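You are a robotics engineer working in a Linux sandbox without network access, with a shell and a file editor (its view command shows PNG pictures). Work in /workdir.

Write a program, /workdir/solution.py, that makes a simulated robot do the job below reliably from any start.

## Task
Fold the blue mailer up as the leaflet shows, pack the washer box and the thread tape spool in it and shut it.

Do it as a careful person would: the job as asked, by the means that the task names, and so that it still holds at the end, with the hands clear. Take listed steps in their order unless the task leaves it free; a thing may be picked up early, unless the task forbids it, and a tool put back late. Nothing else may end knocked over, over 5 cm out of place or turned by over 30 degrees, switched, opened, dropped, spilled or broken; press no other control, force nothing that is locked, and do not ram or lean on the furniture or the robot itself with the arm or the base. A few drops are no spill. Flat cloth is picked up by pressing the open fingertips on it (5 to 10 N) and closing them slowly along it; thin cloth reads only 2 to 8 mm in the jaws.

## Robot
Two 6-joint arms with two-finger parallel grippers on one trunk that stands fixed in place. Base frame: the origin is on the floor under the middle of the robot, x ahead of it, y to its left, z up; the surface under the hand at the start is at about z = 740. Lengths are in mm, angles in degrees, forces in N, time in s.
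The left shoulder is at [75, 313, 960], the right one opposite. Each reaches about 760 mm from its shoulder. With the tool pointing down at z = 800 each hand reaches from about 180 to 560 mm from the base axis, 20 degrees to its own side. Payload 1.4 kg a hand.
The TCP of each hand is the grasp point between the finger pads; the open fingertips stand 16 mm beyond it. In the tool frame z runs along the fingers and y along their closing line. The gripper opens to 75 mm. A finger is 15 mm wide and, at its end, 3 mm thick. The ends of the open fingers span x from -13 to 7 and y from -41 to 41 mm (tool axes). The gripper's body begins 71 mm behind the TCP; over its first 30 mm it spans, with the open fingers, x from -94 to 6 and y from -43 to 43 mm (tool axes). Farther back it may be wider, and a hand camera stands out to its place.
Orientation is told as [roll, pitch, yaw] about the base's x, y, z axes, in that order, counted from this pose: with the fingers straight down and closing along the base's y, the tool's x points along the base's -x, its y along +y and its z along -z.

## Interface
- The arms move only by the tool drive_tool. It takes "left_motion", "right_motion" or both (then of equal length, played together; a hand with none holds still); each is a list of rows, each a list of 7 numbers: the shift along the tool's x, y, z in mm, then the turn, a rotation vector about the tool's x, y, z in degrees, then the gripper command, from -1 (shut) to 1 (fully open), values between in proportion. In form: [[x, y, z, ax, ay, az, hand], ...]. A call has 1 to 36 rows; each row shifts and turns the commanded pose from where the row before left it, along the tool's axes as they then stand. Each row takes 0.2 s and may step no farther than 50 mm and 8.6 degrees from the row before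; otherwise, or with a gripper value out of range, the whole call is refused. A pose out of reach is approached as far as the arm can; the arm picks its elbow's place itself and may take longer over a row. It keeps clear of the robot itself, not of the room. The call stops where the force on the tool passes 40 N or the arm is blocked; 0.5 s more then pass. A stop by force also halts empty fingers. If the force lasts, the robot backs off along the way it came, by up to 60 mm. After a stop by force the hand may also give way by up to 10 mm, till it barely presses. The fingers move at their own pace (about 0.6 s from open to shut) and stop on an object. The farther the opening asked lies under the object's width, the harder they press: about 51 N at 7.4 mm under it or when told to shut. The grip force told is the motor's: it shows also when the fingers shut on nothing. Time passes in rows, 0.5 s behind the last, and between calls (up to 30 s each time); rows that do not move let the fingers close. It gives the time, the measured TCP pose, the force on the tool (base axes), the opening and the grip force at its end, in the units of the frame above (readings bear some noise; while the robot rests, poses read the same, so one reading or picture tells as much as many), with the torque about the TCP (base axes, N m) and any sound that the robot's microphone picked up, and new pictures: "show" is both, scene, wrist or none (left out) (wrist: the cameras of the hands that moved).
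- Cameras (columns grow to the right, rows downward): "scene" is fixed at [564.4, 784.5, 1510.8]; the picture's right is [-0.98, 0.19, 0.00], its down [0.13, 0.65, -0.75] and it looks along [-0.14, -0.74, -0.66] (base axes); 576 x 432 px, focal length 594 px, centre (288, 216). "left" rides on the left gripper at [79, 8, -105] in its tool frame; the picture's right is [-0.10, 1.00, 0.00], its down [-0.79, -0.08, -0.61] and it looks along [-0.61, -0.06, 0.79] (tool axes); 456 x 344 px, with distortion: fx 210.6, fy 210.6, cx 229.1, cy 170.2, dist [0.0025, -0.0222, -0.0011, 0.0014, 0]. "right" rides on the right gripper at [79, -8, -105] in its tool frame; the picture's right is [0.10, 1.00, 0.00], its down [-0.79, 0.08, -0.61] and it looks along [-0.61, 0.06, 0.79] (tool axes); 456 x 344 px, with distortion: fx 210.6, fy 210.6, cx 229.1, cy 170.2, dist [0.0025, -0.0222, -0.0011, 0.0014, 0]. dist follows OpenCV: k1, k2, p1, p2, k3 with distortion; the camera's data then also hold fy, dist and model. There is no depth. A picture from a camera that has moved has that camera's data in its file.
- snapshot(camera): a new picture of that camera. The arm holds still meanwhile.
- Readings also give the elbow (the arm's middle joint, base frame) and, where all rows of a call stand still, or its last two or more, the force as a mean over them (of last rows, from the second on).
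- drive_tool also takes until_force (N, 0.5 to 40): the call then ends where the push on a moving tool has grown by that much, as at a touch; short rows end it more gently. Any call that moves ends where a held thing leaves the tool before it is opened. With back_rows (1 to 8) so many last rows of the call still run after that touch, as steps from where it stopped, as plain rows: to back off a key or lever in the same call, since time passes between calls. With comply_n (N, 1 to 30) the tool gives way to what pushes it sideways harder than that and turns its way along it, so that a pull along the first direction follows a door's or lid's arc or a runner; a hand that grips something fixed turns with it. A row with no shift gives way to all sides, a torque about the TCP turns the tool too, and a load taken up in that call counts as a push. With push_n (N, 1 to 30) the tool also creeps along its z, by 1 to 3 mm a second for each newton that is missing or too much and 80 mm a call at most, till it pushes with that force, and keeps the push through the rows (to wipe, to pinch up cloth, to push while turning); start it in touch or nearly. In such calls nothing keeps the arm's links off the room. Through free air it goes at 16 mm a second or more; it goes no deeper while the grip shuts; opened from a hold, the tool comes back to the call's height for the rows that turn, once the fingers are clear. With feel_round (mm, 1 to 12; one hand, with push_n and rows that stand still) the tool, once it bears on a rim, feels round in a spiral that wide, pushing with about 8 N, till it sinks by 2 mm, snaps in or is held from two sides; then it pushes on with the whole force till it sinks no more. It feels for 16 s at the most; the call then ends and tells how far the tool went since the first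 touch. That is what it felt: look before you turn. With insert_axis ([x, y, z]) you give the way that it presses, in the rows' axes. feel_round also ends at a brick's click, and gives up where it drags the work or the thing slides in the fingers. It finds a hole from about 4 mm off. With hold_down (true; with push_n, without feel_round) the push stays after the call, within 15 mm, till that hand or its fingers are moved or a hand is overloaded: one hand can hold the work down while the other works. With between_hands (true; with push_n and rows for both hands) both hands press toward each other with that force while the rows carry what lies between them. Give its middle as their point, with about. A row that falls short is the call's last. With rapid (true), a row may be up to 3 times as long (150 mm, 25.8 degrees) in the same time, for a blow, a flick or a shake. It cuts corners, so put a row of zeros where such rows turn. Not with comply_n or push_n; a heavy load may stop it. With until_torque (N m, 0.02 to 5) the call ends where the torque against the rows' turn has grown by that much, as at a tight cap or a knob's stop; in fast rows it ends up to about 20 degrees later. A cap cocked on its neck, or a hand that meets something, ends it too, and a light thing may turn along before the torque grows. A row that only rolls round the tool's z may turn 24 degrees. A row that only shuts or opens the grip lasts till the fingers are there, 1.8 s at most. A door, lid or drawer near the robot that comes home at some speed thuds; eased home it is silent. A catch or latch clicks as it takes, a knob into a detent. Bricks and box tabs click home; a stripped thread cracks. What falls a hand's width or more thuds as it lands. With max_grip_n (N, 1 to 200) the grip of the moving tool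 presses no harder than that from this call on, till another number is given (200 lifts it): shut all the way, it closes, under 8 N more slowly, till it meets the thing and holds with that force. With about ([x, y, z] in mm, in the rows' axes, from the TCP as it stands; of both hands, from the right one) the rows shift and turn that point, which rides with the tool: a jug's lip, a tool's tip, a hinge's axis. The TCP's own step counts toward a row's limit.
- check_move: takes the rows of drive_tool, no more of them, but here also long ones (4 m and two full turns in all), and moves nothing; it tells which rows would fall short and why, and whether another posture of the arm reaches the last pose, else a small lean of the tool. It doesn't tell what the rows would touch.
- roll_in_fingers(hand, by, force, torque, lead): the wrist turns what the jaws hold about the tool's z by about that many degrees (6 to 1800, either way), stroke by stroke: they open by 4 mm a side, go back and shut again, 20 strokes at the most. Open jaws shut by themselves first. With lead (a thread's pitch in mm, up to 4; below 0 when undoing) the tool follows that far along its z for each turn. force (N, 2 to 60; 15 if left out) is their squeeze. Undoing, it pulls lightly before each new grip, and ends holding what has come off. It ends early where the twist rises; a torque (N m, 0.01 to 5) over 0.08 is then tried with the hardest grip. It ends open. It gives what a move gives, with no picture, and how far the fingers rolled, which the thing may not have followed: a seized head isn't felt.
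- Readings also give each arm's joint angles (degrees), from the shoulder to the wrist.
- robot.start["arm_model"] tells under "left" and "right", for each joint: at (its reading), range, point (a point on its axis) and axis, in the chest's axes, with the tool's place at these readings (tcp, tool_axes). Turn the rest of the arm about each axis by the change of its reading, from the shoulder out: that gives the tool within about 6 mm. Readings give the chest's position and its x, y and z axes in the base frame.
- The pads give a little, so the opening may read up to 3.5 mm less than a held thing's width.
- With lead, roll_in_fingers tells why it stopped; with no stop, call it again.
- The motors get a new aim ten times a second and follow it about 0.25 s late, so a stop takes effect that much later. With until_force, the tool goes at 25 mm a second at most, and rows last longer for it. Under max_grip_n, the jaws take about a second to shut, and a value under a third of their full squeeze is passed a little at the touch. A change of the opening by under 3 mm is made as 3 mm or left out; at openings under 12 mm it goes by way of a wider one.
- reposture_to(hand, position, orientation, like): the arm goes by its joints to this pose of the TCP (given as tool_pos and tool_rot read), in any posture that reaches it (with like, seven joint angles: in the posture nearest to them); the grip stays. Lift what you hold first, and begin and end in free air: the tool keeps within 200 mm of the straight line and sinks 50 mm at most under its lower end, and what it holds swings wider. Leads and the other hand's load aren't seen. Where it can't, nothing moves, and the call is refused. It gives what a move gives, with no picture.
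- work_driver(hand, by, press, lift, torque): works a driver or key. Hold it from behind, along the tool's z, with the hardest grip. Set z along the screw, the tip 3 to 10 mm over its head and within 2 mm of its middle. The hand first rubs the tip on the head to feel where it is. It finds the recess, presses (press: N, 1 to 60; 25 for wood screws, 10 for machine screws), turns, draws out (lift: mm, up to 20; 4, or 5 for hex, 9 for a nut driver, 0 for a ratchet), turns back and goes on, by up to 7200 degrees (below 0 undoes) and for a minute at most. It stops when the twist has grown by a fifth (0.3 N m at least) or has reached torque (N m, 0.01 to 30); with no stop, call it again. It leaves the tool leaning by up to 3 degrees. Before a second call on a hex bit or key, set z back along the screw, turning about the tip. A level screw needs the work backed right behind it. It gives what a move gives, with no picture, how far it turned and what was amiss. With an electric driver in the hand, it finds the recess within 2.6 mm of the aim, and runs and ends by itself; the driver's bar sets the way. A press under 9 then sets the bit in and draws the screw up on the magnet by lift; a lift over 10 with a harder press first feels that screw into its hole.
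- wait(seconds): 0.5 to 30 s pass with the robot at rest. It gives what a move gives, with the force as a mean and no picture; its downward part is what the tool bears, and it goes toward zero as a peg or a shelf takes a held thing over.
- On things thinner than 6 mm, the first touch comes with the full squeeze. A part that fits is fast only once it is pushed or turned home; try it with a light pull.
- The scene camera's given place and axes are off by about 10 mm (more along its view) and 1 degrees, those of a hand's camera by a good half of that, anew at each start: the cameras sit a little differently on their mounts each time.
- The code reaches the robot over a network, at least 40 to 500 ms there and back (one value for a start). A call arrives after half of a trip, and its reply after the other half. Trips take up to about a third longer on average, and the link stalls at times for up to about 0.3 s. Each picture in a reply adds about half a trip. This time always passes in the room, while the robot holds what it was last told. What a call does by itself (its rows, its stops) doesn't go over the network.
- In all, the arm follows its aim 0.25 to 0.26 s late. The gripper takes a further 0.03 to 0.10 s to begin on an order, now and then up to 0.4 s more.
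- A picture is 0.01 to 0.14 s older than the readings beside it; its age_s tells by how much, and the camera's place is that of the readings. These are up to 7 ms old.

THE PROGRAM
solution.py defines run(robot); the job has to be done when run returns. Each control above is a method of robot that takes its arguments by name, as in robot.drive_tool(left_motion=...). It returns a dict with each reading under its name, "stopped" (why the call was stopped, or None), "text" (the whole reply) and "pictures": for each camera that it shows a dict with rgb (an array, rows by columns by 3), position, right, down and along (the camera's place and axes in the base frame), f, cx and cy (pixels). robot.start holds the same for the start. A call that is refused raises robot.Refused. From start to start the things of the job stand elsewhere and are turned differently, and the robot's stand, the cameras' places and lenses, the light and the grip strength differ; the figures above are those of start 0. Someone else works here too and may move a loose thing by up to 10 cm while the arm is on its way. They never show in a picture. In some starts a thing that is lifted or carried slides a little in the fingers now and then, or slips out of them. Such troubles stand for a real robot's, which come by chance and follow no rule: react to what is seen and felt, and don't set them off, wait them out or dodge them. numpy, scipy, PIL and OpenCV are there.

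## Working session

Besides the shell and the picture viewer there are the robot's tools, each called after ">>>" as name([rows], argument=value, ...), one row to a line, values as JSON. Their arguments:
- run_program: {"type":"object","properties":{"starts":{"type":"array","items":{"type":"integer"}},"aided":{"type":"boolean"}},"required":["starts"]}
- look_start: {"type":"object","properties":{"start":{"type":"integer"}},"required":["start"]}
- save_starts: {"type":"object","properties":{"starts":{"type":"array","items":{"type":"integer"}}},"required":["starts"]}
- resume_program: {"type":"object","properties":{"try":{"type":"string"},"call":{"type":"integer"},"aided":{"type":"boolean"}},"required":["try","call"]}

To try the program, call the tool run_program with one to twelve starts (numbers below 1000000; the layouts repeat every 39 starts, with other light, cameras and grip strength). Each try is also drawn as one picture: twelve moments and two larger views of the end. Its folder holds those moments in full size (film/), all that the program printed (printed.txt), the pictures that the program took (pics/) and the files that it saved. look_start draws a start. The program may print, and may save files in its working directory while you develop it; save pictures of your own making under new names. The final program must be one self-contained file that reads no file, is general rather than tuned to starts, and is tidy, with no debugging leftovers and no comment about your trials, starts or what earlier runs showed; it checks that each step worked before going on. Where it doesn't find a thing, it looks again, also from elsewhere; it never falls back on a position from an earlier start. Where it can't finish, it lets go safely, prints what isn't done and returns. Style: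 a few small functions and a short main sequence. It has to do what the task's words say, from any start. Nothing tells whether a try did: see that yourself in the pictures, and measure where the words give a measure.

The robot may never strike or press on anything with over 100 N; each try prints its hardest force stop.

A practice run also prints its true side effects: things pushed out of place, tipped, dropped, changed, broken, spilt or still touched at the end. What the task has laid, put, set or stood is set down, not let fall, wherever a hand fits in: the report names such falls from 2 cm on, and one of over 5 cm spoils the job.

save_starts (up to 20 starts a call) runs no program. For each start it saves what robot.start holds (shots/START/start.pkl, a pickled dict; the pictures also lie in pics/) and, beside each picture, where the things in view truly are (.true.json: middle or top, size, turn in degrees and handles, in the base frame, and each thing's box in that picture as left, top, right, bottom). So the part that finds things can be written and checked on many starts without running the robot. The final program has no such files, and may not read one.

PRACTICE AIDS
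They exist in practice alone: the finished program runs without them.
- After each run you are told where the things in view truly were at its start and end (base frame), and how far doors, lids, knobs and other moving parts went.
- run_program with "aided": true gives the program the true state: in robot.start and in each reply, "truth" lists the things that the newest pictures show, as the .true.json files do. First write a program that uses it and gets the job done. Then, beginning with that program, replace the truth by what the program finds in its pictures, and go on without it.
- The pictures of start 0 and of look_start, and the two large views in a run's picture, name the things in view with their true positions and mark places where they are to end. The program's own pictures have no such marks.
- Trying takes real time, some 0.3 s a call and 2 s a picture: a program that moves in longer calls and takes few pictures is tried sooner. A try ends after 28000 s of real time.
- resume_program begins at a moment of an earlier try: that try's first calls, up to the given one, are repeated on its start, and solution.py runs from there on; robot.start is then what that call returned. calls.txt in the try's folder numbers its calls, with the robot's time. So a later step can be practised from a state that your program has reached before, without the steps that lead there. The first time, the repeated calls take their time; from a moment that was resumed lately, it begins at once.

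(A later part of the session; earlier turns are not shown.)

```bash
cd /workdir/src; sed -n 400,760p steps.py
```

```text
    cell.look(*[state(90, 90, 90)] if cell.clicked else [sprung, state(0, 0, 0), state(90, 80, 100)])
    check(cell.angles[named(side, "outer")] > 80, "the side has sprung open")
    check(cell.clicked or cell.tries > 1, "the tabs haven't clicked home")


# ---------------------------------------------------------------- the goods

FAR, TILTS = 660, (32, 42)
FOLDED = {crease: 90 for crease in PANELS if crease.split()[-1] not in ("floor", "lid", "flap", "wing")}


def rim_points(box, angles):
    return np.einsum("nij,nj->ni", (box @ panel_frames(angles))[RIM_PANEL, :3], np.c_[RIM_START, np.ones(len(RIM_START))])


def grasp(pose, tilt, slope=0, gap=75, force=0, pace=20):
    """The left hand round a good, leaning toward the x of its pose."""
    return aim(pose @ hinge([0, 0, 9], [1, 0, 0], slope), [-tilt / 14, 0, 2 + 6 * sin(tilt)], tilted(tilt), [1, 0, 0], gap,
               force=[0, 0, -force], pace=pace)


def choose_grasp(cell, good, pose, mailer, tilts):
    """How easily the good can be taken at this pose beside the mailer's points, and by which pose, tilt and slope."""
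    def ease(option):
        taking = grasp(*option)
        poses = taking.pose, taking.backed(100).pose, taking.shifted(30 * UP).pose
        return min(*(leeway(-1, each) for each in poses), *(clearance(each, points) / 2 - 4 for each in poses), 14) - abs(option[2]) / 3
    others = [apply(at, GOODS[0].solid * [1.4, 1.4, 1]) for other, at in cell.goods.items() if other is not good and at is not None]
    points = np.vstack([mailer[mailer[:, 2] > TABLE + 10], *others, np.zeros(3)])
    poses = [pose @ frame(turn(UP, heading)) for heading in range(0, 360, 20 if good.round else 180)]
    best = max(product(poses, tilts, (0,) if good.round else (0, -10, 10)), key=ease)
    return ease(best), best


def seek(cell, good, views):
    """Finds the good in these views or, failing that, from elsewhere."""
    for stand in (*STANDS, None):
        cell.goods[good] = find_good(views, good, cell.table, cell.box @ panel_frames(cell.angles))
        if cell.goods[good] is not None:
            return
        check(stand is not None, f"the {good.name} isn't to be seen")
        views = cell.tour(frame(p=50 * UP) @ stand, SURVEY)


def within_reach(pose):
    """The pose, or one nearer to the left arm if it lies too far out for a grasp."""
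    way = (shoulder(-1) - pose[:3, 3]) * [1, 1, 0]
    return frame(p=unit(way) * (norm(way) - FAR + 35)) @ pose if norm(way) > FAR else pose


def draw_near(cell, good):
    """Slides a good within reach, with a fingertip on top of it."""
    def tip(point, height, force=0, pace=15):
        return aim(np.eye(4), point + (good.height + height) * UP, UP + 1.1 * near, np.cross(near, UP),
                   force=force * (near / 2 - UP), pace=pace)
    start, cell.goods[good] = cell.goods[good][:3, 3], within_reach(cell.goods[good])
    end = cell.goods[good][:3, 3]
    near = unit(end - start)
    cell.go(-1, tip(start + 30 * near, 60, pace=35), tip(start, 12), tip(start, -3, 3), tip(end, -3, 3),
            tip(end - 5 * near, 0), tip(end, 50))


def reach_round(cell, good, tilts):
    """Brings the open left hand round the good, with a look from above and one at the end. Gives the grasp."""
    arm, mailer = cell.arms[-1], rim_points(cell.box, cell.angles)
    for looks in range(10):
        if looks and within_reach(cell.goods[good]) is not cell.goods[good]:
            draw_near(cell, good)
        _, hold = choose_grasp(cell, good, within_reach(cell.goods[good]), mailer, tilts)
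        near, over = grasp(*hold).backed(30), grasp(*hold).backed(100, 40)
        far = not looks or arm.opening < 70 or norm(over.pose[:3, 3] - arm.pose()[:3, 3]) > 60
        if far:
            cell.go(-1, over.shifted(60 * UP, 40), over)
        if not far or looks > 3:
            cell.go(-1, over, near, grasp(*hold).backed(14, 10), grasp(*hold, force=1, pace=5))
            seen = find_good([cell.view(-1)], good, cell.table, cell.box @ panel_frames(cell.angles))
            if seen is None or norm(seen[:3, 3] - hold[0][:3, 3]) < 12:
                return hold
            cell.go(-1, near, over)
        seek(cell, good, [cell.view(-1)])
    raise Trouble(f"the hand can't get round the {good.name}")


def pick(cell, good, tilts):
    """Takes the good with the left hand and lifts it a little. Gives the hand's tilt."""
    hold = reach_round(cell, good, tilts)
    cell.go(-1, grasp(*hold, gap=0, force=1), *[grasp(*hold, gap=0)] * 3, grasp(*hold[:2], gap=0).shifted(26 * UP, 15),
            max_grip_n=25)
    check(holds(cell, good), f"the {good.name} wasn't caught")
    return hold[1]


def holds(cell, good):
    return -6 < cell.arms[-1].opening - good.width < 4


def put(cell, good, pose, tilt, over):
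    """Carries the good by way of these poses, sets it down at the last one and lets go."""
    cell.go(-1, *(grasp(each, tilt, gap=0, pace=25) for each in over))
    check(holds(cell, good), f"the {good.name} has slipped out")
    cell.go(-1, grasp(frame(p=8 * UP) @ pose, tilt, gap=0, pace=15), grasp(pose, tilt, gap=0, force=1.5, pace=8))
    check(holds(cell, good), f"the {good.name} has slipped out")
    free = grasp(pose, tilt, gap=good.width + 7)
    cell.go(-1, free, free, free.backed(20, 10), free.backed(45), free.backed(45).shifted(60 * UP), max_grip_n=200)


def swept_points(cell):
    """The points that the blank passes on its way to the edge and on to the bench, and those where the hands work."""
    lays, turned = [cell.box, *route(cell.box, cell.edge_pose, cell.turning)], cell.bench @ frame(turn(UP, 24))
    carried = [flat(*each) for each in np.linspace(place(cell.edge_pose), place(turned), 6)]
    carried += [cell.bench @ frame(turn(UP, yaw)) for yaw in (12, 0, -10)]
    hands = apply(cell.bench, list(product(range(-280, 281, 40), range(-100, 121, 44), [0])))
    return np.vstack([hands, *(rim_points(each, {}) for each in lays), *(rim_points(each, {"back": 45}) for each in carried)])


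def clear_way(cell, good):
    """Moves the good aside if it lies in the blank's way or couldn't be packed from where it is."""
    def suits(pose, margin):
        return (norm((swept - pose[:3, 3])[:, :2], axis=1).min() > 45 + 2 * margin
                and choose_grasp(cell, good, pose, folded, TILTS)[0] > margin)
    swept, folded = swept_points(cell), rim_points(cell.bench, FOLDED)
    if cell.goods[good] is None:
        seek(cell, good, [])
    if suits(cell.goods[good], 3):
        return
    spots = GRID[::5, ::5][(cell.table.room[::5, ::5] > 55) & (norm(GRID[::5, ::5] - shoulder(-1), axis=2) < 720)]
    others = [at[:3, 3] for other, at in cell.goods.items() if other is not good and at is not None]
    poses = [flat(*spot[:2], np.degrees(np.arctan2(*(shoulder(-1) - spot)[1::-1])))
             for spot in sorted(spots, key=lambda spot: norm(spot - cell.goods[good][:3, 3]))
             if all(norm(spot - other) > 95 for other in others)]
    pose = next((pose for margin in (8, 3, 0) for pose in poses if suits(pose, margin)), None)
    check(pose is not None, f"there is no room for the {good.name}")
    tilt = pick(cell, good, [tilt for tilt in (18, *TILTS) if leeway(-1, grasp(pose, tilt).pose) > 0] or TILTS)
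    put(cell, good, pose, tilt, [frame(p=26 * UP) @ pose])
    cell.goods[good] = pose


def pack(cell, good):
    """Carries the good round the lid's wing and over the left side, and sets it on the floor."""
    back_to_bench(cell)
    tilt = pick(cell, good, TILTS)
    start = apply(inv(cell.box), cell.goods[good][:3, 3])
    y = tilt - 29
    way = [(-205, np.clip(start[1], 0, 110), 26), (-205, -5, 26), (-150, -5, 72), (good.slot, -5, 72), (good.slot, y, 62),
           (good.slot, y, 3)]
    *over, slot = [cell.box @ frame(turn(UP, -90), point) for point in way]
    put(cell, good, slot, tilt, over)
    cell.goods[good] = None
    cell.rest({-1: [cell.arms[-1].aim.shifted(-130 * cell.box[:3, 0] - 20 * cell.box[:3, 1])]})
    cell.look()


# ---------------------------------------------------------------- the lid

def lidded(box, side, lean):
    """The lid's frame, like a wall's, at this lean from the vertical."""
    return walled(box @ frame(p=58 * UP), side, 1, 90 + lean)


def flapped(box, side, lean, bend):
    return lidded(box, side, lean) @ frame(turn([-1, 0, 0], bend), 104.7 * UP)


def lean_of_lid(cell):
    return cell.angles["back"] + cell.angles["lid"] - 90


def take_lid(cell, side):
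    """One hand holds the box by the lid, from the side, across the wing that is still flat."""
    def grip(lean, gap=0, press=0):
        return aim(lidded(cell.box, side, lean), [59, 0, 28], tilted(65), -UP, gap, force=[0, 0, -press])
    if cell.holder != side:
        around = grip(lean_of_lid(cell), 56)
        cell.go(side, around.backed(125, 40), around, around.opened(0), grip(0, press=3), grip(0, press=3))
        check(pinches_card(cell, side), "the lid wasn't caught")
        cell.angles["lid"] = 90 - cell.angles["back"]
        cell.hold(side)
        cell.look()


def take_flap(cell, side):
    """One hand holds the box by the folded flap."""
    F = flapped(cell.box, side, lean_of_lid(cell), cell.angles["flap"])
    around, pressed = (aim(F, [44, 0, 22], tilted(45), [1, 0, 0], gap, force=-press * F[2, :3]) for gap, press in ((40, 0), (0, 5)))
    cell.go(side, around.backed(70, 40), around, around.opened(0), pressed, pressed)
    check(pinches_card(cell, side), "the flap wasn't caught")
    cell.hold(side)
    cell.look()


def fold_wing(cell, side):
    """One finger sweeps the wing inward; the other gets behind the lid, and both squeeze the wing on."""
    def sweep(angle, gap=0, force=0, clear=0, out=35):
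        normal = np.array([-sin(angle), cos(angle), 0])
        point = [77 + out * cos(angle), out * sin(angle), np.interp(angle, [90, 150], [48, 36])]
        point = point - (clear + np.interp(angle, [0, 80, 100], [5.5, 4.5, 1.5])) * normal
        wrist = tilted(65) + [0, np.interp(angle, [0, 60, 95, 135], [.14, .25, .25, .05]), 0]
        return aim(lidded(cell.box, side, lean_of_lid(cell)), point, wrist, -UP, gap, [0, -1, 0],
                   force * normal * [1, angle < 100, 0], pace=14)
    cell.work(sweep(0, clear=14).backed(50, 40), sweep(0, clear=14), sweep(20, 0, .9), sweep(40, 0, 1.7))
    cell.work(sweep(60, 0, 2.3), sweep(78, 46, 2.9))
    cell.work(sweep(95, 46, 3.3), sweep(115, 41, 3), sweep(135, 29, 2))
    cell.work(sweep(150, 19.3, out=32), sweep(160, 14, out=31))
    cell.wait(6)
    cell.work(sweep(135, 32, 1), sweep(110, 43), sweep(85, 46, clear=6), sweep(85, 46, clear=6).backed(45))
    cell.rest({side: []})
    cell.look({named(side, "wing"): 92})
    check(cell.angles[named(side, "wing")] > 86, "a wing doesn't stay in")


def fold_first_wing(cell):
    back_to_bench(cell)
    take_lid(cell, -1)
    fold_wing(cell, 1)


def fold_flap(cell):
    """Pokes the flap over, only so far that it still springs against the front wall when shut."""
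    def poke(angle, force=0, clear=0, pace=10):
        normal = np.array([0, cos(angle), -sin(angle)])
        out = np.interp(angle, [50, 100], [44, 37])
        point = [25, out * sin(angle), 104.7 + out * cos(angle)] - (5 + clear) * normal
        wrist = tilted(np.interp(angle, [0, 90], [36, 24])) + [0, .12, 0]
        return aim(lidded(cell.box, 1, lean_of_lid(cell)), point, wrist, [1, 0, 0],
                   force=force * np.array([0, cos(angle - 18), -sin(angle - 18)]), pace=pace)
    take_lid(cell, -1)
    cell.work(poke(0, clear=16).backed(55, 40), poke(0, clear=16, pace=20), poke(10, 1.5))
    reached, force = 10, 3
    for _ in range(14):
        goal = min(reached + 15, 104)
        cell.work(poke(goal, force))
        _, ahead, up = apply(inv(lidded(cell.box, 1, lean_of_lid(cell))), cell.arms[1].pose()[:3, 3])
        reached = np.degrees(np.arctan2(ahead, up - 104.7)) + 7
        force = np.clip(force + (goal - reached) / 8, 3, 10)
        if reached > 100:
            break
    cell.wait(4)
    cell.work(poke(80, 2), poke(55, clear=8), poke(55, clear=8).backed(50))
    cell.rest({1: []})
    cell.look({"flap": 62})
    check(cell.angles["flap"] > 45, "the flap doesn't stay bent")


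def fold_second_wing(cell):
    if cell.holder:
        let_go(cell, -1, 125, 36)
        cell.look()
    take_flap(cell, 1)
    fold_wing(cell, -1)
    let_go(cell, 1, gap=36)
    cell.look()


def straddle(box, lean, bend, force, loose=0):
    """The right hand astride the crease between lid and flap, with a finger on each."""
    front = apply(flapped(np.eye(4), 1, lean, bend), [0, -1.5, 33])
    gap = apply(lidded(np.eye(4), 1, lean), [0, -1.5, (front[2] - 60) / cos(lean)])[1] - front[1]
    return aim(box, front, tilted(np.interp(lean, [0, 26], [24, 12])), [1, 0, 0], gap + loose, [0, 1, 0], [0, -force / 10, -force], pace=12)


def swing_lid(cell, lean):
    """Turns the hand that has wedged the flap about the lid's crease, till the lid leans so far."""
    here, crease = cell.arms[1].aim, apply(cell.box, [0, 53.9, 59.5])
    cell.go(1, *(Aim(hinge(crease, cell.box[:3, 0], angle) @ here.pose, here.gap, np.r_[-4.5 * UP, 0, 0, 0], 12)
                 for angle in np.linspace(0, lean - lean_of_lid(cell), 4)[1:]))
    cell.look({"lid": lean, "flap": cell.angles["flap"]})


def tighten_wedge(cell):
    """Squeezes the flap toward the lid till it will pass behind the front wall."""
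    for _ in range(5):
        here, short = cell.arms[1].aim, 125 - cell.angles["flap"]
        if short < 6:
            return
        cell.go(1, Aim(here.backed(-short / 6).pose, here.gap - max(3, short / 3), np.r_[-4.5 * UP, 0, 0, 0], 4))
        cell.look({"lid": cell.angles["lid"], "flap": 116})
    raise Trouble("the flap slips from the fingers")


def shut(cell):
    """Brings the lid down, wedges the flap in behind the front wall and presses the lid home."""
    def on_lid(lean, force=0, lift=0):
        point = apply(lidded(np.eye(4), 1, lean), [0, -1.5 - lift, 72])
        return aim(cell.box, point, [.15, -.2, 1], [1, 0, 0], 66, [0, -1, 0], [0, 0, -force], [-33 * force, 0, 0], 12)
    box, over = cell.box, straddle(cell.box, 0, cell.angles["flap"], 0, 14)
    cell.go(1, over.shifted(box[:3, :3] @ [60, -30, 40], 40), over.shifted(20 * UP, 25), over, straddle(box, 6, 85, 2.2, 14),
            straddle(box, 11, 100, 3.6, 10), straddle(box, 16, 102, 4), straddle(box, 26, 116, 4.7))
    cell.look({"lid": 24, "flap": 110})
    for lean in (46, 72):
        tighten_wedge(cell)
        swing_lid(cell, lean)
    check(lean_of_lid(cell) > 64 and cell.angles["flap"] > 95, "the flap hasn't gone in")
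    cell.go(1, on_lid(73, 4))
    cell.go(1, on_lid(82, 5.5), on_lid(90, 7), on_lid(91, 9))
    cell.wait(12)
    cell.rest({1: [on_lid(90, 3), on_lid(90, lift=10), on_lid(90, lift=60)]})
    cell.angles["flap"] = 88
    cell.look({"lid": 90})
    check(lean_of_lid(cell) > 84, "the lid doesn't stay shut")


# ---------------------------------------------------------------- the job

def get_clear(cell):
    """Lets go of everything, a good only on the ground, and takes both hands back."""
    cell.hold(None)
    for side, arm in cell.arms.items():
        here = arm.aim.opened(arm.aim.gap)
        if here.gap == 0 and arm.opening > 35:
            here = here.shifted((TABLE + 14 - here.pose[2, 3]) * UP, 10)
        slack = here.opened(min(arm.opening + 24, 75))
        way = [here, slack, slack, slack.backed(60, 20), slack.backed(60).shifted(50 * UP)]
        if cell.bench is not None and norm(here.pose - home(cell.bench, side).pose) > 20:
            cell.go(side, *way, max_grip_n=200)
            cell.rest({side: []})


def attempt(cell, step, *args):
    """Tries a step up to four times, with a new look after each mishap. Gives what went wrong at last, or None."""
    for cell.tries in range(4):
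        try:
            if cell.tries and cell.bench is not None:
                cell.look()
            step(cell, *args)
            return None
        except (Trouble, cell.robot.Refused) as trouble:
            mishap = trouble
        with suppress(Trouble, cell.robot.Refused):
            get_clear(cell)
    return mishap


STEPS = [("finding the things", survey),
         *((f"clearing the {good.name} out of the way", clear_way, good) for good in GOODS),
         ("sliding the blank to the edge", slide_to_edge),
         ("measuring the arms", measure_arms),
         ("raising the front and the back wall", swing_floor),
         ("creasing the front wall", crease_front),
         ("creasing the back wall", crease_back),
         *((f"folding in the {named(side, WALL[wall])} ear", fold_ear, side, wall) for side in (1, -1) for wall in (-1, 1)),
         *((f"locking the {named(side, 'side')}", fold_side, side) for side in (-1, 1)),
         *((f"packing the {good.name}", pack, good) for good in GOODS),
         ("folding the right wing", fold_first_wing),
         ("folding the flap", fold_flap),
         ("folding the left wing", fold_second_wing),
         ("shutting the lid", shut)]


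def run(robot):
    cell = Cell(robot)
    for index, (name, *step) in enumerate(STEPS):
        if mishap := attempt(cell, *step):
            print(f"Gave up {name}: {mishap}. Not done: {', '.join(name for name, *_ in STEPS[index:])}.")
            return
    print("The mailer is folded, packed and shut.")
```

```bash
cd /workdir/src; cat vision.py
```

```text
# ---------------------------------------------------------------- vision

def shrunk(image, factor):
    return cv2.resize(image, None, fx=1 / factor, fy=1 / factor, interpolation=cv2.INTER_AREA)


def grown(mask, by):
    disc = cv2.getStructuringElement(cv2.MORPH_ELLIPSE, (2 * by + 1, 2 * by + 1))
    return cv2.dilate(np.uint8(mask), disc) > 0


def regrown(mask, *amounts):
    """The mask grown, or shrunk where an amount is below zero, by each amount in turn."""
    for by in amounts:
        mask = grown(mask, by) if by > 0 else ~grown(~mask, -by)
    return mask


class View:
    """A hand's picture, rid of distortion."""

    def __init__(self, arm, other, picture):
        self.arm, self.gap, self.other = arm, arm.opening, copy(other)
        self.q = inverse(arm.side, camera_frame(picture) @ inv(arm.told_mount))
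        self.K = np.array([[picture["f"], 0, picture["cx"]], [0, picture["fy"], picture["cy"]], [0, 0, 1]])
        self.rgb = cv2.undistort(picture["rgb"], self.K, np.array(picture["dist"]))

    @cached_property
    def known(self):
        """The pixels that neither a hand nor the dark robot covers."""
        to_camera = inv(self.pose()) @ self.other.pose()
        hands = [apply(inv(self.arm.mount), part) for part in finger_parts(self.gap) + HAND[:1]]
        hands += [apply(to_camera, part) for part in finger_parts(self.other.opening) + HAND]
        dark = (self.rgb.max(2) < 60) & (self.tint(2, 0) < self.arm.cast - .25)
        hidden = (self.paint(hands) > 0) | (cv2.blur(np.float32(dark), (5, 5)) > .7) | ~self.rgb.any(2)
        return np.float32(~grown(hidden, 4))

    @cached_property
    def blue(self):
        return self.matte(self.tint(2, 0) > self.arm.cast - .18)

    def tint(self, a, b):
        """By what share one colour channel outweighs another."""
        rgb = cv2.GaussianBlur(np.float32(self.rgb), (0, 0), .6)
        return (rgb[..., a] - rgb[..., b]) / (rgb[..., a] + rgb[..., b] + 6)

    def matte(self, mask):
        """The mask with soft edges, where the colour is a mixture of the colours on either side."""
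        def around(core):
            core = np.float32(core)[..., None]
            return cv2.GaussianBlur(rgb * core, (0, 0), 1.5) / (cv2.GaussianBlur(core, (0, 0), 1.5)[..., None] + 1e-9)
        rgb = np.float32(self.rgb)
        inner, outer = around(mask), around(~grown(mask, 1) | ~mask & regrown(mask, 1, -2))
        share = ((rgb - outer) * (inner - outer)).sum(2) / (((inner - outer) ** 2).sum(2) + 1)
        return np.float32(np.where(grown(mask, 2) & grown(~mask, 1), np.clip(share, 0, 1), mask))

    def pose(self):
        return self.arm.pose(self.q) @ frame(turn(self.arm.errors[12:], 1)) @ self.arm.mount

    def pixels(self, points, zoom=1):
        """Where points in the camera's frame show."""
        rays = points[..., :2] / np.maximum(points[..., 2:], 8)
        return (rays * self.K.diagonal()[:2] + self.K[:2, 2] + .5) * zoom - .5

    def canvas(self, zoom):
        return np.zeros(np.int32(np.array(self.rgb.shape[:2]) * zoom), np.uint8)

    def paint(self, solids, zoom=1):
        """The silhouette of convex sets of points in the camera's frame."""
        image = self.canvas(zoom)
        for solid in solids:
            if solid[:, 2].max() > 8:
                cv2.fillPoly(image, [cv2.convexHull(np.int32(self.pixels(solid, zoom) * 16))], 255, shift=4)
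        return image

    def paint_mailer(self, frames, zoom=1):
        """Where panels, placed in the camera's frame, would show blue: on their faces, but not on cut edges."""
        own = frames[RIM_PANEL]
        corners = RIM_CORNERS @ own[:, :3, :3].transpose(0, 2, 1) + own[:, None, :3, 3]
        pixels, image = np.int32(self.pixels(corners, zoom) * 16), self.canvas(zoom)
        middles, back = corners.mean(1), inv(frames)
        for index, height in enumerate(back[:, 2, 3]):
            cv2.fillPoly(image, [pixels[RIM_PANEL == index, 3 if height > THICK / 2 else 0]], 255, shift=4)
        cuts = np.flatnonzero(RIM_IS_CUT & (np.einsum("nij,nj,ni->n", own[:, :3, :3], RIM_NORMAL, middles) < 0))
        rays, eye = middles[cuts] @ back[:, :3, :3].transpose(0, 2, 1), back[:, None, :3, 3]
        reach, panels = (THICK / 2 - eye[..., 2]) / (rays[..., 2] + 1e-9), np.arange(len(frames))[:, None]
        hides = (reach > 0) & (reach < .99) & (panel_at(eye + reach[..., None] * rays) == panels + 1)
        cv2.fillPoly(image, pixels[cuts[~(hides & (panels != RIM_PANEL[cuts])).any(0)]], 0, shift=4)
        return image

    def point_at(self, pixel, height):
        """The point at this height over the table that shows at this pixel."""
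        camera = self.pose()
        ray = camera[:3, :3] @ inv(self.K) @ [*pixel, 1]
        return camera[:3, 3] + ray * (TABLE + height - camera[2, 3]) / min(ray[2], -.01)

    def from_above(self, image, height=0):
        """An image of this view as it maps onto the table's grid."""
        points = apply(inv(self.pose()), GRID + height * UP)
        mapped = cv2.remap(np.float32(image), np.float32(self.pixels(points)), None, cv2.INTER_LINEAR)
        return mapped * (points[..., 2] > 8)


def align(scenes, spread, step, blurs):
    """The parameters, expected within spread of zero, with which painted images match seen ones best, and the
    information that the images give on them. A scene is a seen image, where it is known, a function that paints
    it and the parameters that this takes. A step moves the painted edges by about a pixel."""
    v, prior = np.zeros(len(spread)), np.diag(np.power(spread, -2.))
    for blur in blurs:
        information, pull = np.zeros_like(prior), -prior @ v
        for seen, known, paint, used in scenes:
            def painted(change=0):
                return shrunk(paint((v + change)[used], 4 / blur), 4) * weight / 255

            def soft(image):
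                return cv2.GaussianBlur(image, (0, 0), 1).ravel()
            weight = shrunk(known, blur)
            miss = soft(shrunk(seen * known, blur) - painted())
            J = np.array([soft(painted(h) - painted(-h)) / h.sum() / 2 for h in np.diag(step)[used] * blur / 2])
            weighted = J * .5 * min(blur, 3) ** 3 / (1 + (miss / .35) ** 2) ** 2
            information[np.ix_(used, used)] += weighted @ J.T
            pull[used] += weighted @ miss
        v = v + np.linalg.solve(information + prior, pull)
    return v, information


def find_mount(views):
    """Where the camera truly sits on the hand, from the open fingers, which are dark in all these views."""
    view, light = views[0], np.float32(np.max([v.rgb.max(2) for v in views], 0))
    parts, mount = finger_parts(view.gap)[:-2], view.arm.mount
    around, within = (f(cv2.blur(light, (2, 2)), np.ones((7, 7))) for f in (cv2.dilate, cv2.erode))
    dark = np.where(around - within > 60, np.clip((around - light) / (around - within + 1), 0, 1), light < 110)
    known = grown(view.paint([apply(inv(mount), part) for part in parts[:-4]]), 22)
    known[int(len(known) * .62):] = False

    def paint(v, zoom):
        return view.paint([apply(inv(mount @ twist(v)), part) for part in parts], zoom)
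    v, _ = align([(np.float32(dark), np.float32(known), paint, range(6))], [5, 5, 5, .5, .5, .5],
                 [.7, .7, 1.5, .3, .3, .8], (8, 8, 8, 4, 4, 2, 2, 1, 1, 1))
    return mount @ twist(v)


def search_mailer(views, pose, likely, creases):
    """The mailer's rough pose, the rough angles of these creases and their mismatch, by ever smaller trials.
    It takes a clearly better match to bring a crease far from its likely angle."""
    scenes, angles = [(view, inv(view.pose()), shrunk(view.blue, 2), shrunk(view.known, 2)) for view in views], likely

    def mismatch(pose, angles):
        frames, doubt = pose @ panel_frames(angles), sum(min(abs(angles[c] - likely[c]) / 130, .3) for c in creases)
        return (1 + doubt) * np.mean([(known * (seen - view.paint_mailer(to_camera @ frames, .5) / 255) ** 2).sum()
                                      for view, to_camera, seen, known in scenes])
    moves = np.vstack([np.zeros(3), np.eye(3), -np.eye(3)])
    for step in [40] * 5 + [20] * 5 + [10] * 4 + [5] * 3:
        poses = [pose @ twist(step * np.array([x, y, 0, 0, 0, yaw / 3])) for x, y, yaw in moves]
        pose = min(poses, key=lambda each: mismatch(each, angles) + step * (each is not poses[0]))
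    for step, crease in product((40, 20, 10), creases):
        tries = [{**angles, crease: np.clip(angles[crease] + d * step, 0, 135)} for d in (0, -2, -1, 1, 2)]
        angles = min(tries, key=lambda each: mismatch(pose, each))
    return pose, angles, mismatch(pose, angles)


def agreement(view, painted, seen):
    """The share of the painted and the nearby seen pixels that coincide."""
    painted = painted > 127
    return (view.known * seen * painted).sum() / ((view.known * np.maximum(seen, painted) * grown(painted, 10)).sum() + 20)


def fit_mailer(views, pose, angles, doubts):
    """The mailer's pose on the table and its crease angles, of which those in doubts may be off by so much."""
    n = 3 + len(doubts)

    def state(v):
        return pose @ twist([*v[:2], 0, 0, 0, v[2]]), {**angles, **{c: angles[c] + d for c, d in zip(doubts, v[3:])}}

    def scene(index, view):
        def paint(v, zoom):
            placed, bent = state(v)
            return view.paint_mailer(twist(v[n:]) @ to_camera @ placed @ panel_frames(bent), zoom)
        to_camera = inv(view.pose())
        return view.blue, view.known, paint, np.r_[:n, n + 6 * index:n + 6 * index + 6]
    v, _ = align([scene(*each) for each in enumerate(views)],
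                 [30, 30, 12, *doubts.values()] + [1, 1, 1, .25, .25, .25] * len(views),
                 [1.5, 1.5, .7] + [2] * len(doubts) + [1.5, 1.5, 3, .3, .3, .7] * len(views), (8, 8, 8, 4, 4, 2, 2, 1))
    return state(v)


def sight(view, pose):
    """The view, the flat blank's frame as the camera sees it, and the weight of that."""
    seen, frames = inv(view.pose()) @ pose, panel_frames({})
    scene = view.blue, view.known, lambda v, zoom: view.paint_mailer(seen @ twist(v) @ frames, zoom), range(6)
    v, information = align([scene], [20, 20, 10, 2.5, 2.5, 4], [1.2, 1.2, 1.5, .6, .6, .5], (8, 8, 8, 8, 4, 4, 2, 2, 1, 1))
    doubt = 1.5 * inv(information + 1e-4 * np.eye(6)) + np.diag([1, 1, 1, .2, .2, .2]) ** 2
    return view, seen @ twist(v), np.linalg.cholesky(inv(doubt)).T


ERROR_SPREAD = np.array([.4, 1, 1, 2, .8, 2.5, 3, 3, 3, .3, .7, .2, .3, .3, .3])      # joints, stand, camera's turn


def calibrate(arms, groups, poses):
    """Sets the arms' errors so that the sights of each group agree on where the blank lay, and gives these poses."""
    def misses(v):
        arms[1].errors, arms[-1].errors = v[:15], v[15:30]
        offs = [(inv(view.pose() @ seen) @ flat(*lay), weight)
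                for group, lay in zip(groups, v[30:].reshape(-1, 3)) for view, seen, weight in group]
        return np.ravel([weight @ np.r_[off[:3, 3], rotvec(off[:3, :3])] for off, weight in offs])
    v = np.concatenate([arms[1].errors, arms[-1].errors, *map(place, poses)])
    prior, miss = np.diag([*ERROR_SPREAD ** -2] * 2 + [1e-6] * (len(v) - 30)), misses(v)
    J = np.array([misses(v + h) - miss for h in np.eye(len(v)) / 10]) * 10
    for usual in (3000, 300, 100, 30, 20, 20, 20):
        weighted = J / np.repeat(1 + ((miss.reshape(-1, 6) ** 2).sum(1) / usual) ** 2, 6)
        v = v - np.linalg.solve(weighted @ J.T + prior, weighted @ miss + prior @ v)
        miss = misses(v)
    return [flat(*lay) for lay in v[30:].reshape(-1, 3)]


# ---------------------------------------------------------------- the table, as a grid of cells

CELL = 4
GRID = np.dstack([*np.mgrid[60:860:CELL, -640:760:CELL], np.full((200, 350), TABLE)])


def mosaic(views, images, height=0):
    """The mean of these views' images on the table's grid, and where any of them knows the table."""
    weights = [v.from_above(v.known, height) / norm(GRID - v.pose()[:3, 3], axis=2) ** 4 for v in views]
    total = sum(weights)
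    return sum(w * v.from_above(i, height) for w, v, i in zip(weights, views, images)) / (total + 1e-20), total > 0


def footprint(pose):
    """The cells that the flat blank covers at this pose."""
    return panel_at(apply(inv(pose), GRID)) > 0


def find_blank(views):
    """The rough pose of the flat blank, by its outline in the views' blue, or None."""
    blue, known = mosaic(views, [v.blue for v in views])
    around = np.dstack([*np.mgrid[-280:281:CELL, -280:281:CELL], np.zeros((141, 141))])
    best = (0, None)
    for yaw in range(-180, 180, 4):
        shape = np.float32(panel_at(around @ turn(UP, yaw)) > 0)
        score = cv2.filter2D(np.float32((2 * blue - 1) * known), -1, shape / shape.sum(), borderType=0)
        best = max(best, (score.max(), flat(*GRID.reshape(-1, 3)[score.argmax(), :2], yaw)), key=lambda b: b[0])
    return best[1] if best[0] > .35 else None


def wood(view, ring):
    """How much each pixel looks like the table's top in this ring of cells, which is yellower than the floor."""
    _, green, blue = cv2.split(cv2.blur(np.float32(view.rgb), (3, 3)))
    yellow, tint = green - blue, view.tint(1, 2)
    seen = ring & (view.from_above(view.known) > .9) & (view.from_above(yellow) > 15)
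    if seen.sum() < 400:
        return None
    level, hue = (np.percentile(view.from_above(image)[seen], 65) for image in (yellow, tint))
    return np.clip(yellow / level * 2.5 - 1.1, 0, 1) * (tint < hue + .08)


class Table:
    """The table's near edge, and how far each cell lies from any edge or large thing."""

    def __init__(self, views, blank):
        under = grown(footprint(blank), 3)
        tops = {view: top for view in views if (top := wood(view, grown(under, 25) & ~under)) is not None}
        bare, yellow = mosaic(tops, tops.values())[0] > .4, mosaic(views, [view.tint(1, 2) for view in views])[0]
        cloth = regrown(yellow > np.median(yellow[bare]) + .06, 4, -13, 11)
        free = regrown(under | bare, -2, 13, -11) & ~cloth
        self.room = CELL * cv2.distanceTransform(np.uint8(free), cv2.DIST_L2, 5)
        for _ in range(2):
            top, known = mosaic(tops, tops.values())
            used = known & ~under & (norm(GRID - blank[:3, 3], axis=2) < 520)
            self.inward, self.edge = max(self.edges(GRID[used], top[used]), key=lambda edge: edge[0])[1:]
            tops = {view: top for view, top in tops.items() if self.depth(view.pose()[:3, 3]) > 0} or tops

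    @staticmethod
    def edges(points, top):
        """For each direction, the sharpest step from no table to table along it."""
        for heading in range(-80, 81):
            inward = np.array([cos(heading), sin(heading), 0])
            bins = np.int32(np.clip(points @ inward / CELL, 0, 150))
            sums, counts = (np.convolve(np.bincount(bins, w, 151), np.ones(5), "valid") for w in (top, None))
            steps = (sums[5:] / (counts[5:] + 60) + (counts[:-5] - sums[:-5]) / (counts[:-5] + 60))[10:120]
            yield steps.max(), inward, (steps.argmax() + 15) * CELL

    def depth(self, points):
        """How far points lie within the near edge."""
        return np.asarray(points) @ self.inward - self.edge

    def room_at(self, points):
        cells = np.round((np.asarray(points)[..., :2] - GRID[0, 0, :2]) / CELL)
        return self.room[tuple(np.int32(np.clip(cells, 0, np.array(self.room.shape) - 1)).T)]


# ---------------------------------------------------------------- the goods

class Good:
    """A thing to pack: its outline and height, the width at which it is gripped and its place in the box."""

    def __init__(self, name, outline, height, width, slot, shows):
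        self.name, self.height, self.width, self.slot, self.shows = name, height, width, slot, shows
        self.solid, self.round = np.array([(x, y, z) for x, y in outline for z in (0, height)]), len(outline) > 4


GOODS = (Good("thread tape spool", [(26 * cos(a), 26 * sin(a)) for a in range(0, 360, 15)], 16, 52, 31,
              lambda view: (view.blue > .5) & (view.tint(2, 1) > .08)),
         Good("washer box", list(product((-32.5, 32.5), (-22.5, 22.5))), 18, 45, -31,
              lambda view: (view.tint(1, 0) > .08) & (view.tint(1, 2) > 0)))


def fit_good(view, good, point, unknown):
    """How well the good's outline fits what stands out from the wood near this point, and its pose then."""
    def paint(pose, zoom=1):
        return view.paint([apply(inv(view.pose()) @ pose, good.solid)], zoom)
    poses = [flat(*point[:2], yaw) for yaw in range(0, 180, 180 if good.round else 15)]
    near, warmth = grown(paint(poses[0]), 25) & ~unknown, view.tint(0, 2)
    seen = view.matte((warmth < np.percentile(warmth[near], 75) - .11) & ~unknown)
    pose = max(poses, key=lambda each: agreement(view, paint(each), seen))
    scene = seen, view.known * ~unknown, lambda v, zoom: paint(pose @ twist([*v[:3], 0, 0, v[3]]), zoom), range(4)
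    v, _ = align([scene], [15, 15, 2, .1 if good.round else 15], [1.5, 1.5, 1.5, 3], (4, 4, 4, 2, 2, 2, 1, 1))
    pose = pose @ twist([*v[:3], 0, 0, v[3]])
    return agreement(view, paint(pose), seen), pose


def find_good(views, good, table, frames):
    """The good's pose on the table, beside the mailer whose panels lie at these frames, or None."""
    blobs = []
    for view in views:
        mailer = grown(view.paint_mailer(inv(view.pose()) @ frames), 5)
        _, _, stats, middles = cv2.connectedComponentsWithStats(np.uint8(grown(good.shows(view) * view.known * ~mailer, 2)))
        for area, middle in zip(stats[1:, 4], middles[1:]):
            point = view.point_at(middle, good.height - 4)
            if 500 < area * (norm(point - view.pose()[:3, 3]) / view.K[0, 0]) ** 2 < 9000 and table.room_at(point) > 8:
                blobs.append((area, view, point, mailer))
    for _, view, point, mailer in sorted(blobs, key=lambda blob: -blob[0])[:8]:
        fit, pose = fit_good(view, good, point, mailer)
        if fit > .72:
            return flat(*place(pose))
    return None
```

```bash
cd /workdir/src; cat dev.py x1.py mk.sh lg.sh lt.sh t17.py rows.py lk.py tv.py; ls ../runs | tail -20
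```

```text
# ================================================================ dev harness
import pickle, os, io, glob, time, sys, traceback
np.set_printoptions(precision=1, suppress=True, linewidth=220)
G_ = globals()
class Pk(pickle.Pickler):
    def persistent_id(s, o):
        if isinstance(o, type) and G_.get(o.__name__) is o and o.__name__ in ('Cell', 'Arm', 'Aim', 'View', 'Table'): return o.__name__
        if isinstance(o, Good): return 'good%d' % GOODS.index(o)
        if isinstance(o, Spy): return 'robot'
class Upk(pickle.Unpickler):
    def persistent_load(s, k): return GOODS[int(k[4:])] if k.startswith('good') else None if k == 'robot' else G_[k]
def dump(o, f):
    with open(f, 'wb') as h: Pk(h).dump(o)
def load(f): return Upk(open(f, 'rb')).load()
def _vs(s):
    d = {k: v for k, v in s.__dict__.items() if k not in ('known', 'blue', 'rgb')}
    if '_png' not in d: d['_png'] = s._png = cv2.imencode('.png', s.rgb)[1].tobytes()
    return d
def _vl(s, d): s.__dict__.update(d); s.rgb = cv2.imdecode(np.frombuffer(d['_png'], np.uint8), 1)
View.__getstate__, View.__setstate__ = _vs, _vl
def log(*a):
    with open('log.txt', 'a') as f: print(*a, file=f)
def tname(n):
    n = n.replace('blue mailer ', '').replace('wall top', 'top').replace(' wall', '').replace('lid wing', 'wing')
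    return 'flap' if 'flap' in n else n
def sh(n): return n.replace('right ', 'R').replace('left ', 'L').replace('front ear', 'fe').replace('back ear', 'be').replace('outer', 'o').replace('inner', 'i').replace('top', 't').replace('wing', 'w')
class Spy:
    def __init__(s, r, n=0, true=None): s.r, s.start, s.n, s.last, s.lastn, s.true, s.fresh = r, r.start, n, r.start, n, true or {}, set(); s.note(r.start)
    def note(s, rep):
        for t in rep.get('truth') or []: s.true[tname(t['name'])] = t; s.fresh.add(tname(t['name']))
    def __getattr__(s, k):
        if k == 'Refused': return s.r.Refused
        def f(**kw):
            rep = getattr(s.r, k)(**kw); s.n += 1; s.note(rep)
            if 'left_tool_pos' in rep: s.last, s.lastn = rep, s.n
            for l in rep['text'].split('\n'):
                if l and not l.startswith(('time_s', 'left_', 'right_', 'chest', 'left joints', 'right joints', 'stops so far')) and (k != 'snapshot' or 'heard' in l): log('    TEXT', s.n, l[:170])
            return rep
        return f
def truth_line(c):
    T = c.robot.true
    if 'blue mailer' not in T: return ''
    m = T['blue mailer']
    return 'true %s %s t%s ' % (m['centre'], m['yaw'], m['tilt']) + ' '.join('%s=%.0f%s' % (sh(k), T[k]['now'], '' if k in c.robot.fresh else '?') for k in PANELS if k in T and abs(T[k].get('now', 0)) > 3)
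def wrap(cls, name, after=None, before=None):
    f = getattr(cls, name)
    def g(s, *a, **k):
        b = before(s, *a, **k) if before else None
        try: return f(s, *a, **k)
        finally:
            if after: after(s, b, *a, **k)
    setattr(cls, name, g)
def caller():
    f = sys._getframe(2)
    while f.f_code.co_name in ('g', 'go', 'rest', 'move', 'caller', 'moved', 'tour', 'brace'): f = f.f_back
    return '%s:%d' % (f.f_code.co_name, f.f_lineno)
def moved(c, b, ways, **k):
    M = c.box if c.box is not None else np.eye(4); out = []
    for side in ways:
        a = c.arms[side]; T, W = inv(M) @ a.pose(), inv(M) @ a.aim.pose
        out.append('%s p%s e%s o%.1f' % (a.name[0], T[:3, 3].round(), (T - W)[:3, 3], a.opening))
    log('  #%d %s t%.0f' % (c.robot.n, caller(), c.robot.last['time_s']), ' | '.join(out))
    if caller().split(':')[0] in PEEK or caller() in PEEK:
        c.robot.fresh = set()
        for side in ways: c.view(side)
        log('       ', truth_line(c))
def viewed(f):
    def g(c, side):
        v = f(c, side); dump(v, 'v%03d.pkl' % c.robot.n); return v
    return g
def before_look(c, *a, **k):
    if not (a and isinstance(a[0], list)): c.robot.fresh = set()
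    return dict(box=c.box, angles=dict(c.angles), n=c.robot.n, holder=c.holder, t=time.process_time())
def looked(c, b, *a, **k):
    log('  LOOK %d %s cpu %.1f est %s' % (c.robot.n, caller(), time.process_time() - b['t'], place(c.box)), ' '.join('%s=%.0f' % (sh(k), v) for k, v in c.angles.items() if abs(v) > 3))
    log('       ', truth_line(c))
    if not (a and isinstance(a[0], list)): dump(dict(b, end=c.robot.n, args=a, true=c.robot.true, fresh=c.robot.fresh, box2=c.box, angles2=c.angles), 'look%03d.pkl' % c.robot.n)
    else: log('        edge %.0f %.0f' % (np.degrees(np.arctan2(*c.table.inward[1::-1])), c.table.edge), 'goal', None if c.edge_pose is None else place(c.edge_pose), 'errors', c.arms[-1].errors, c.arms[1].errors)
PEEK = ()
Cell.view = viewed(Cell.view)
wrap(Cell, 'move', moved); wrap(Cell, 'look', looked, before_look); wrap(Cell, 'see_blank', looked, before_look)
def sig(r): return np.r_[r['time_s'] / 3, r['left_tool_pos'], r['right_tool_pos'], r['left_tool_rot'], r['right_tool_rot']]
def dev_run(robot, steps, upto=None):
    first = None
    if robot.start['time_s'] > 1:
        fs = sorted(glob.glob('/workdir/runs/*/sig_*.npy'))[::-1]; f = min(fs, key=lambda f: norm(np.load(f) - sig(robot.start)).round(0))
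        d = load(f.replace('sig_', 'st_').replace('.npy', '.pkl')); cell = d['cell']; cell.robot = Spy(robot, d['n'], d['true']); cell.__dict__.setdefault('clicked', False); first = d['name']
        log('resumed', f, norm(np.load(f) - sig(robot.start)))
    else: cell = Cell(Spy(robot))
    for name, step, *args in steps:
        if first and name != first: continue
        first = None; r = cell.robot
        if r.lastn:
            key = '%03d_%s' % (r.lastn, name.replace(' ', '-')); dump(dict(cell=cell, n=r.lastn, name=name, true=r.true), 'st_%s.pkl' % key); np.save('sig_%s.npy' % key, sig(r.last))
        if name == upto: break
        log('== %s (call %d)' % (name, r.lastn))
        try: DO(cell, step, *args)
        except Exception as e:
            log('FAILED', name, traceback.format_exc(limit=-3) if not isinstance(e, Trouble) else e); print('FAILED', name, e)
            r.fresh = set(); [cell.view(s) for s in NAME]; log('       ', truth_line(cell)); break
    log('end', cell.robot.last['time_s'], 'cpu %.0f' % time.process_time())
def DO(cell, step, *args):
    def logged(cell, *a):
        try: step(cell, *a)
        except Exception as e: log('TROUBLE', step.__name__, e); print('TROUBLE', step.__name__, e); raise
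    m = attempt(cell, logged, *args)
    if m: raise m
SPLIT = ()
def splitting(f):
    def g(c, ways, **k):
        who = caller()
        if who.split(':')[0] not in SPLIT and who not in SPLIT: return f(c, ways, **k)
        for i in range(max(map(len, ways.values()))):
            f(c, {s: [w[min(i, len(w) - 1)]] for s, w in ways.items()}, **k); k = {}
            c.robot.fresh = set(); ims = [c.robot.snapshot(camera='scene')['pictures']['scene']['rgb']] + [c.robot.snapshot(camera=NAME[s])['pictures'][NAME[s]]['rgb'] for s in (-1, 1)]
            cv2.imwrite('s%03d.png' % (c.robot.n - 3), np.hstack([cv2.resize(i, (576, 432)) for i in ims])[..., ::-1]); log('       ', truth_line(c))
    return g
Cell.move = splitting(Cell.move)
NAMES='survey clearS clearW slide measure swing front back earRF earRB earLF earLB sideL sideR packS packW wingR flap wingL shut'.split()
STEPS=[(n,*s[1:]) for n,s in zip(NAMES,STEPS)]+[('end',None)]
PEEK=('put','seat_tabs')
def run(robot): dev_run(robot,STEPS,'end')
#!/bin/bash
# mk.sh [experiment.py]: builds solution.py (with the dev harness if an experiment is given)
cd /workdir/src
cat core.py model.py vision.py cell.py steps.py ${1:+dev.py} $1 > ../solution.py
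python3 -c "exec(open('../solution.py').read())"
#!/bin/bash
# lg.sh run start from [to]
sed -n "/== $3/,/== ${4:-zzz}/p" /workdir/runs/$(printf %03d $((10#$1)))_start$2/log.txt | grep -v -e '^        edge' -e 'stops so far' | sed -E 's/ +/ /g; s/\[ /[/g; s/\.0\b//g; s/\. / /g; s/\.\]/]/g' | cut -c1-${W:-170}
#!/bin/bash
# like lg.sh, for the lid steps: hides the side creases
W=230 /workdir/src/lg.sh "$@" | sed -E 's/ [RL](o|t|i|fe|be)=[-0-9?]*//g; s/([0-9]\.[0-9])[0-9]+/\1/g'
exec(open('lk.py').read())
def wedge(box,pose,gap):
    T=inv(box)@pose
    tips=apply(T,[[3,gap/2,0],[3,-gap/2,0]])[:,1:]-[53.9,59.5]
    front,rear=sorted(tips,key=lambda t:t[0])
    up=unit(rear); ahead=np.array([-up[1],up[0]])
    u,v=front@up-104.7,front@ahead-1.5
    return np.degrees(np.arctan2(v,u)+1.5/np.hypot(u,v)), np.degrees(np.arctan2(-rear[0],rear[1]))+1, 104.7-norm(rear)
for run in sorted(glob.glob('/workdir/runs/06[24]_*')):
    run=run.split('/')[-1]; st=glob.glob('/workdir/runs/%s/st_*_shut.pkl'%run)
    if not st: continue
    n0=int(st[0].split('st_')[-1][:3]); out=[]
    for f in sorted(glob.glob('/workdir/runs/%s/look*.pkl'%run)):
        n=int(f[-7:-4])
        if n<=n0+3: continue
        d=getlook(run,n); v=[v for v in d['views'] if v.arm.side==1][0]
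        if v.gap>60: break
        a,l,s=wedge(d['box2'],v.arm.pose(v.q),v.gap)
        out.append('%.0f/%.0f/%.0f(s%.0f l%+.0f)'%(d['tang']['flap'],a,d['angles2']['flap'],s,l-d['tang']['lid']-d['tang']['back']+90))
    print(run,' '.join(out))
exec(open('tv.py').read())
TAU=JOINT_LAG*JOINT_STIFFNESS
def fric(side,q):
    J=forward(side,q)[1]; M=np.linalg.pinv(J.T)[:3]*TAU
    return max(norm(M@np.array(s)) for s in product((1,-1),repeat=6))
class Fake:
    Refused=KeyError
    def __init__(s,c,show): s.c=c; s.show=show; s.n=0; s.last={'time_s':0}
def dry(run,st,show=None):
    c=load('/workdir/runs/%s/%s.pkl'%(run,st))['cell']; c.robot=Fake(c,show); c.trace=[]
    def play(legs,options):
        owners=[]; k=0
        for i,leg in enumerate(legs):
            n=max(c.arms[s].count(e) for s,e in leg.items())
            for s,e in leg.items():
                a=c.arms[s]; q0=a.wanted; a.rows(e,n)
                for j in range(n): q=q0+(a.wanted-q0)*(j+1)/n; c.trace.append((caller2(),k+j+1,s,q,apply(inv(c.box),a.pose(q)[:3,3]),fric(s,q)))
                a.q=a.wanted; a.opening=max(e.gap,2.5)
            k+=n
        return []
    c.play=play; c.wait=lambda t:0; c.look=lambda *g:c.angles.update(g[0]) if g else 0
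    return c
def caller2():
    f=sys._getframe(2)
    while f.f_code.co_name in ('g','go','rest','move','play','tour','work'): f=f.f_back
    return '%s:%d'%(f.f_code.co_name,f.f_lineno)
def log(*a): pass
def show(c,sel=lambda t:True):
    for t in c.trace:
        if sel(t): print(t[0],t[1],NAME[t[2]][0],t[3].round(),t[4].round(),'%.0f'%t[5])
    c.trace=[]
exec(open('tv.py').read())
def getlook(run,n):
    d=load('/workdir/runs/%s/look%03d.pkl'%(run,n)); d['views']=[load('/workdir/runs/%s/v%03d.pkl'%(run,i)) for i in range(d['n']+1,d['end']+1)]
    m=d['true']['blue mailer']; d['tbox']=flat(*m['centre'][:2],m['yaw']); d['tang']={k:d['true'][k].get('now',0) if k in d['true'] else 0 for k in PANELS}; return d
def pm(v,box,ang): return v.paint_mailer(inv(v.pose())@box@panel_frames(ang))
def mis(V,box,ang): return sum((v.known*(v.blue-pm(v,box,ang)/255)**2).sum() for v in V)
def sa(a): return ' '.join('%s=%.0f'%(sh(k),v) for k,v in a.items() if abs(v)>3)
# offline helpers
import pickle,glob,time,os,sys
for f in ('core','model','vision','cell','steps','dev'):
    if os.path.exists('/workdir/src/%s.py'%f): exec(open('/workdir/src/%s.py'%f).read())
np.set_printoptions(precision=1,suppress=True,linewidth=200)
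def se3(v): return frame(Rotation.from_rotvec(v[3:]).as_matrix(),v[:3])
NOM={-1:inv(TIP)@se3([79.2,7.7,-104.2,-0.4964,-0.5475,1.6017]),1:inv(TIP)@se3([79.2,-7.8,-104.4,-0.5337,-0.4839,1.4153])}
def mkarms():
    A={}
    for h in NOM:
        a=Arm.__new__(Arm); a.side=h; a.name=NAME[h]; a.errors=np.zeros(15); a.mount=NOM[h]; a.cast=.31; A[h]=a
    return A
def loadold(f,A,cal=False):
    d=pickle.load(open(f,'rb'))
    for h,a in A.items():
        a.q=d['q'][a.name]; a.opening=d['op'][a.name]
        if cal: a.errors=np.r_[d['mis'][a.name],np.zeros(9)]; a.mount=inv(TIP)@d['mount'][a.name]
    s=-1 if d['cam']=='left' else 1
    A[s].told_mount=inv(forward(s,A[s].q)[0])@camera_frame(d['pic'])
    v=View(A[s],A[-s],d['pic']); v.d=d; return v
def overlay(v,img,gam=.7):
    o=(255*(v.rgb[...,::-1]/255)**gam*(.7+.3*v.known[...,None])).astype(np.uint8); e=cv2.morphologyEx(np.uint8(img),cv2.MORPH_GRADIENT,np.ones((2,2)))>0; o[e]=(0,0,255); return o
def sheet(ims,cols,sc=1):
    ims=[cv2.resize(i if i.ndim==3 else np.dstack([i]*3),None,fx=sc,fy=sc,interpolation=cv2.INTER_AREA) for i in ims]
    while len(ims)%cols: ims.append(ims[0]*0)
    cv2.imwrite('/workdir/tmp/a.png',np.vstack([np.hstack(ims[i:i+cols]) for i in range(0,len(ims),cols)]))
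def top_image(V): return np.dstack([mosaic(V,[v.rgb[...,c] for v in V])[0] for c in (2,1,0)]).astype(np.uint8)
059_start18
060_start18
061_start18
062_start13
062_start29
062_start36
062_start43
062_start57
062_start8
063_start57
064_start1
064_start10
064_start11
064_start12
064_start2
064_start3
064_start5
064_start6
064_start7
064_start9
```

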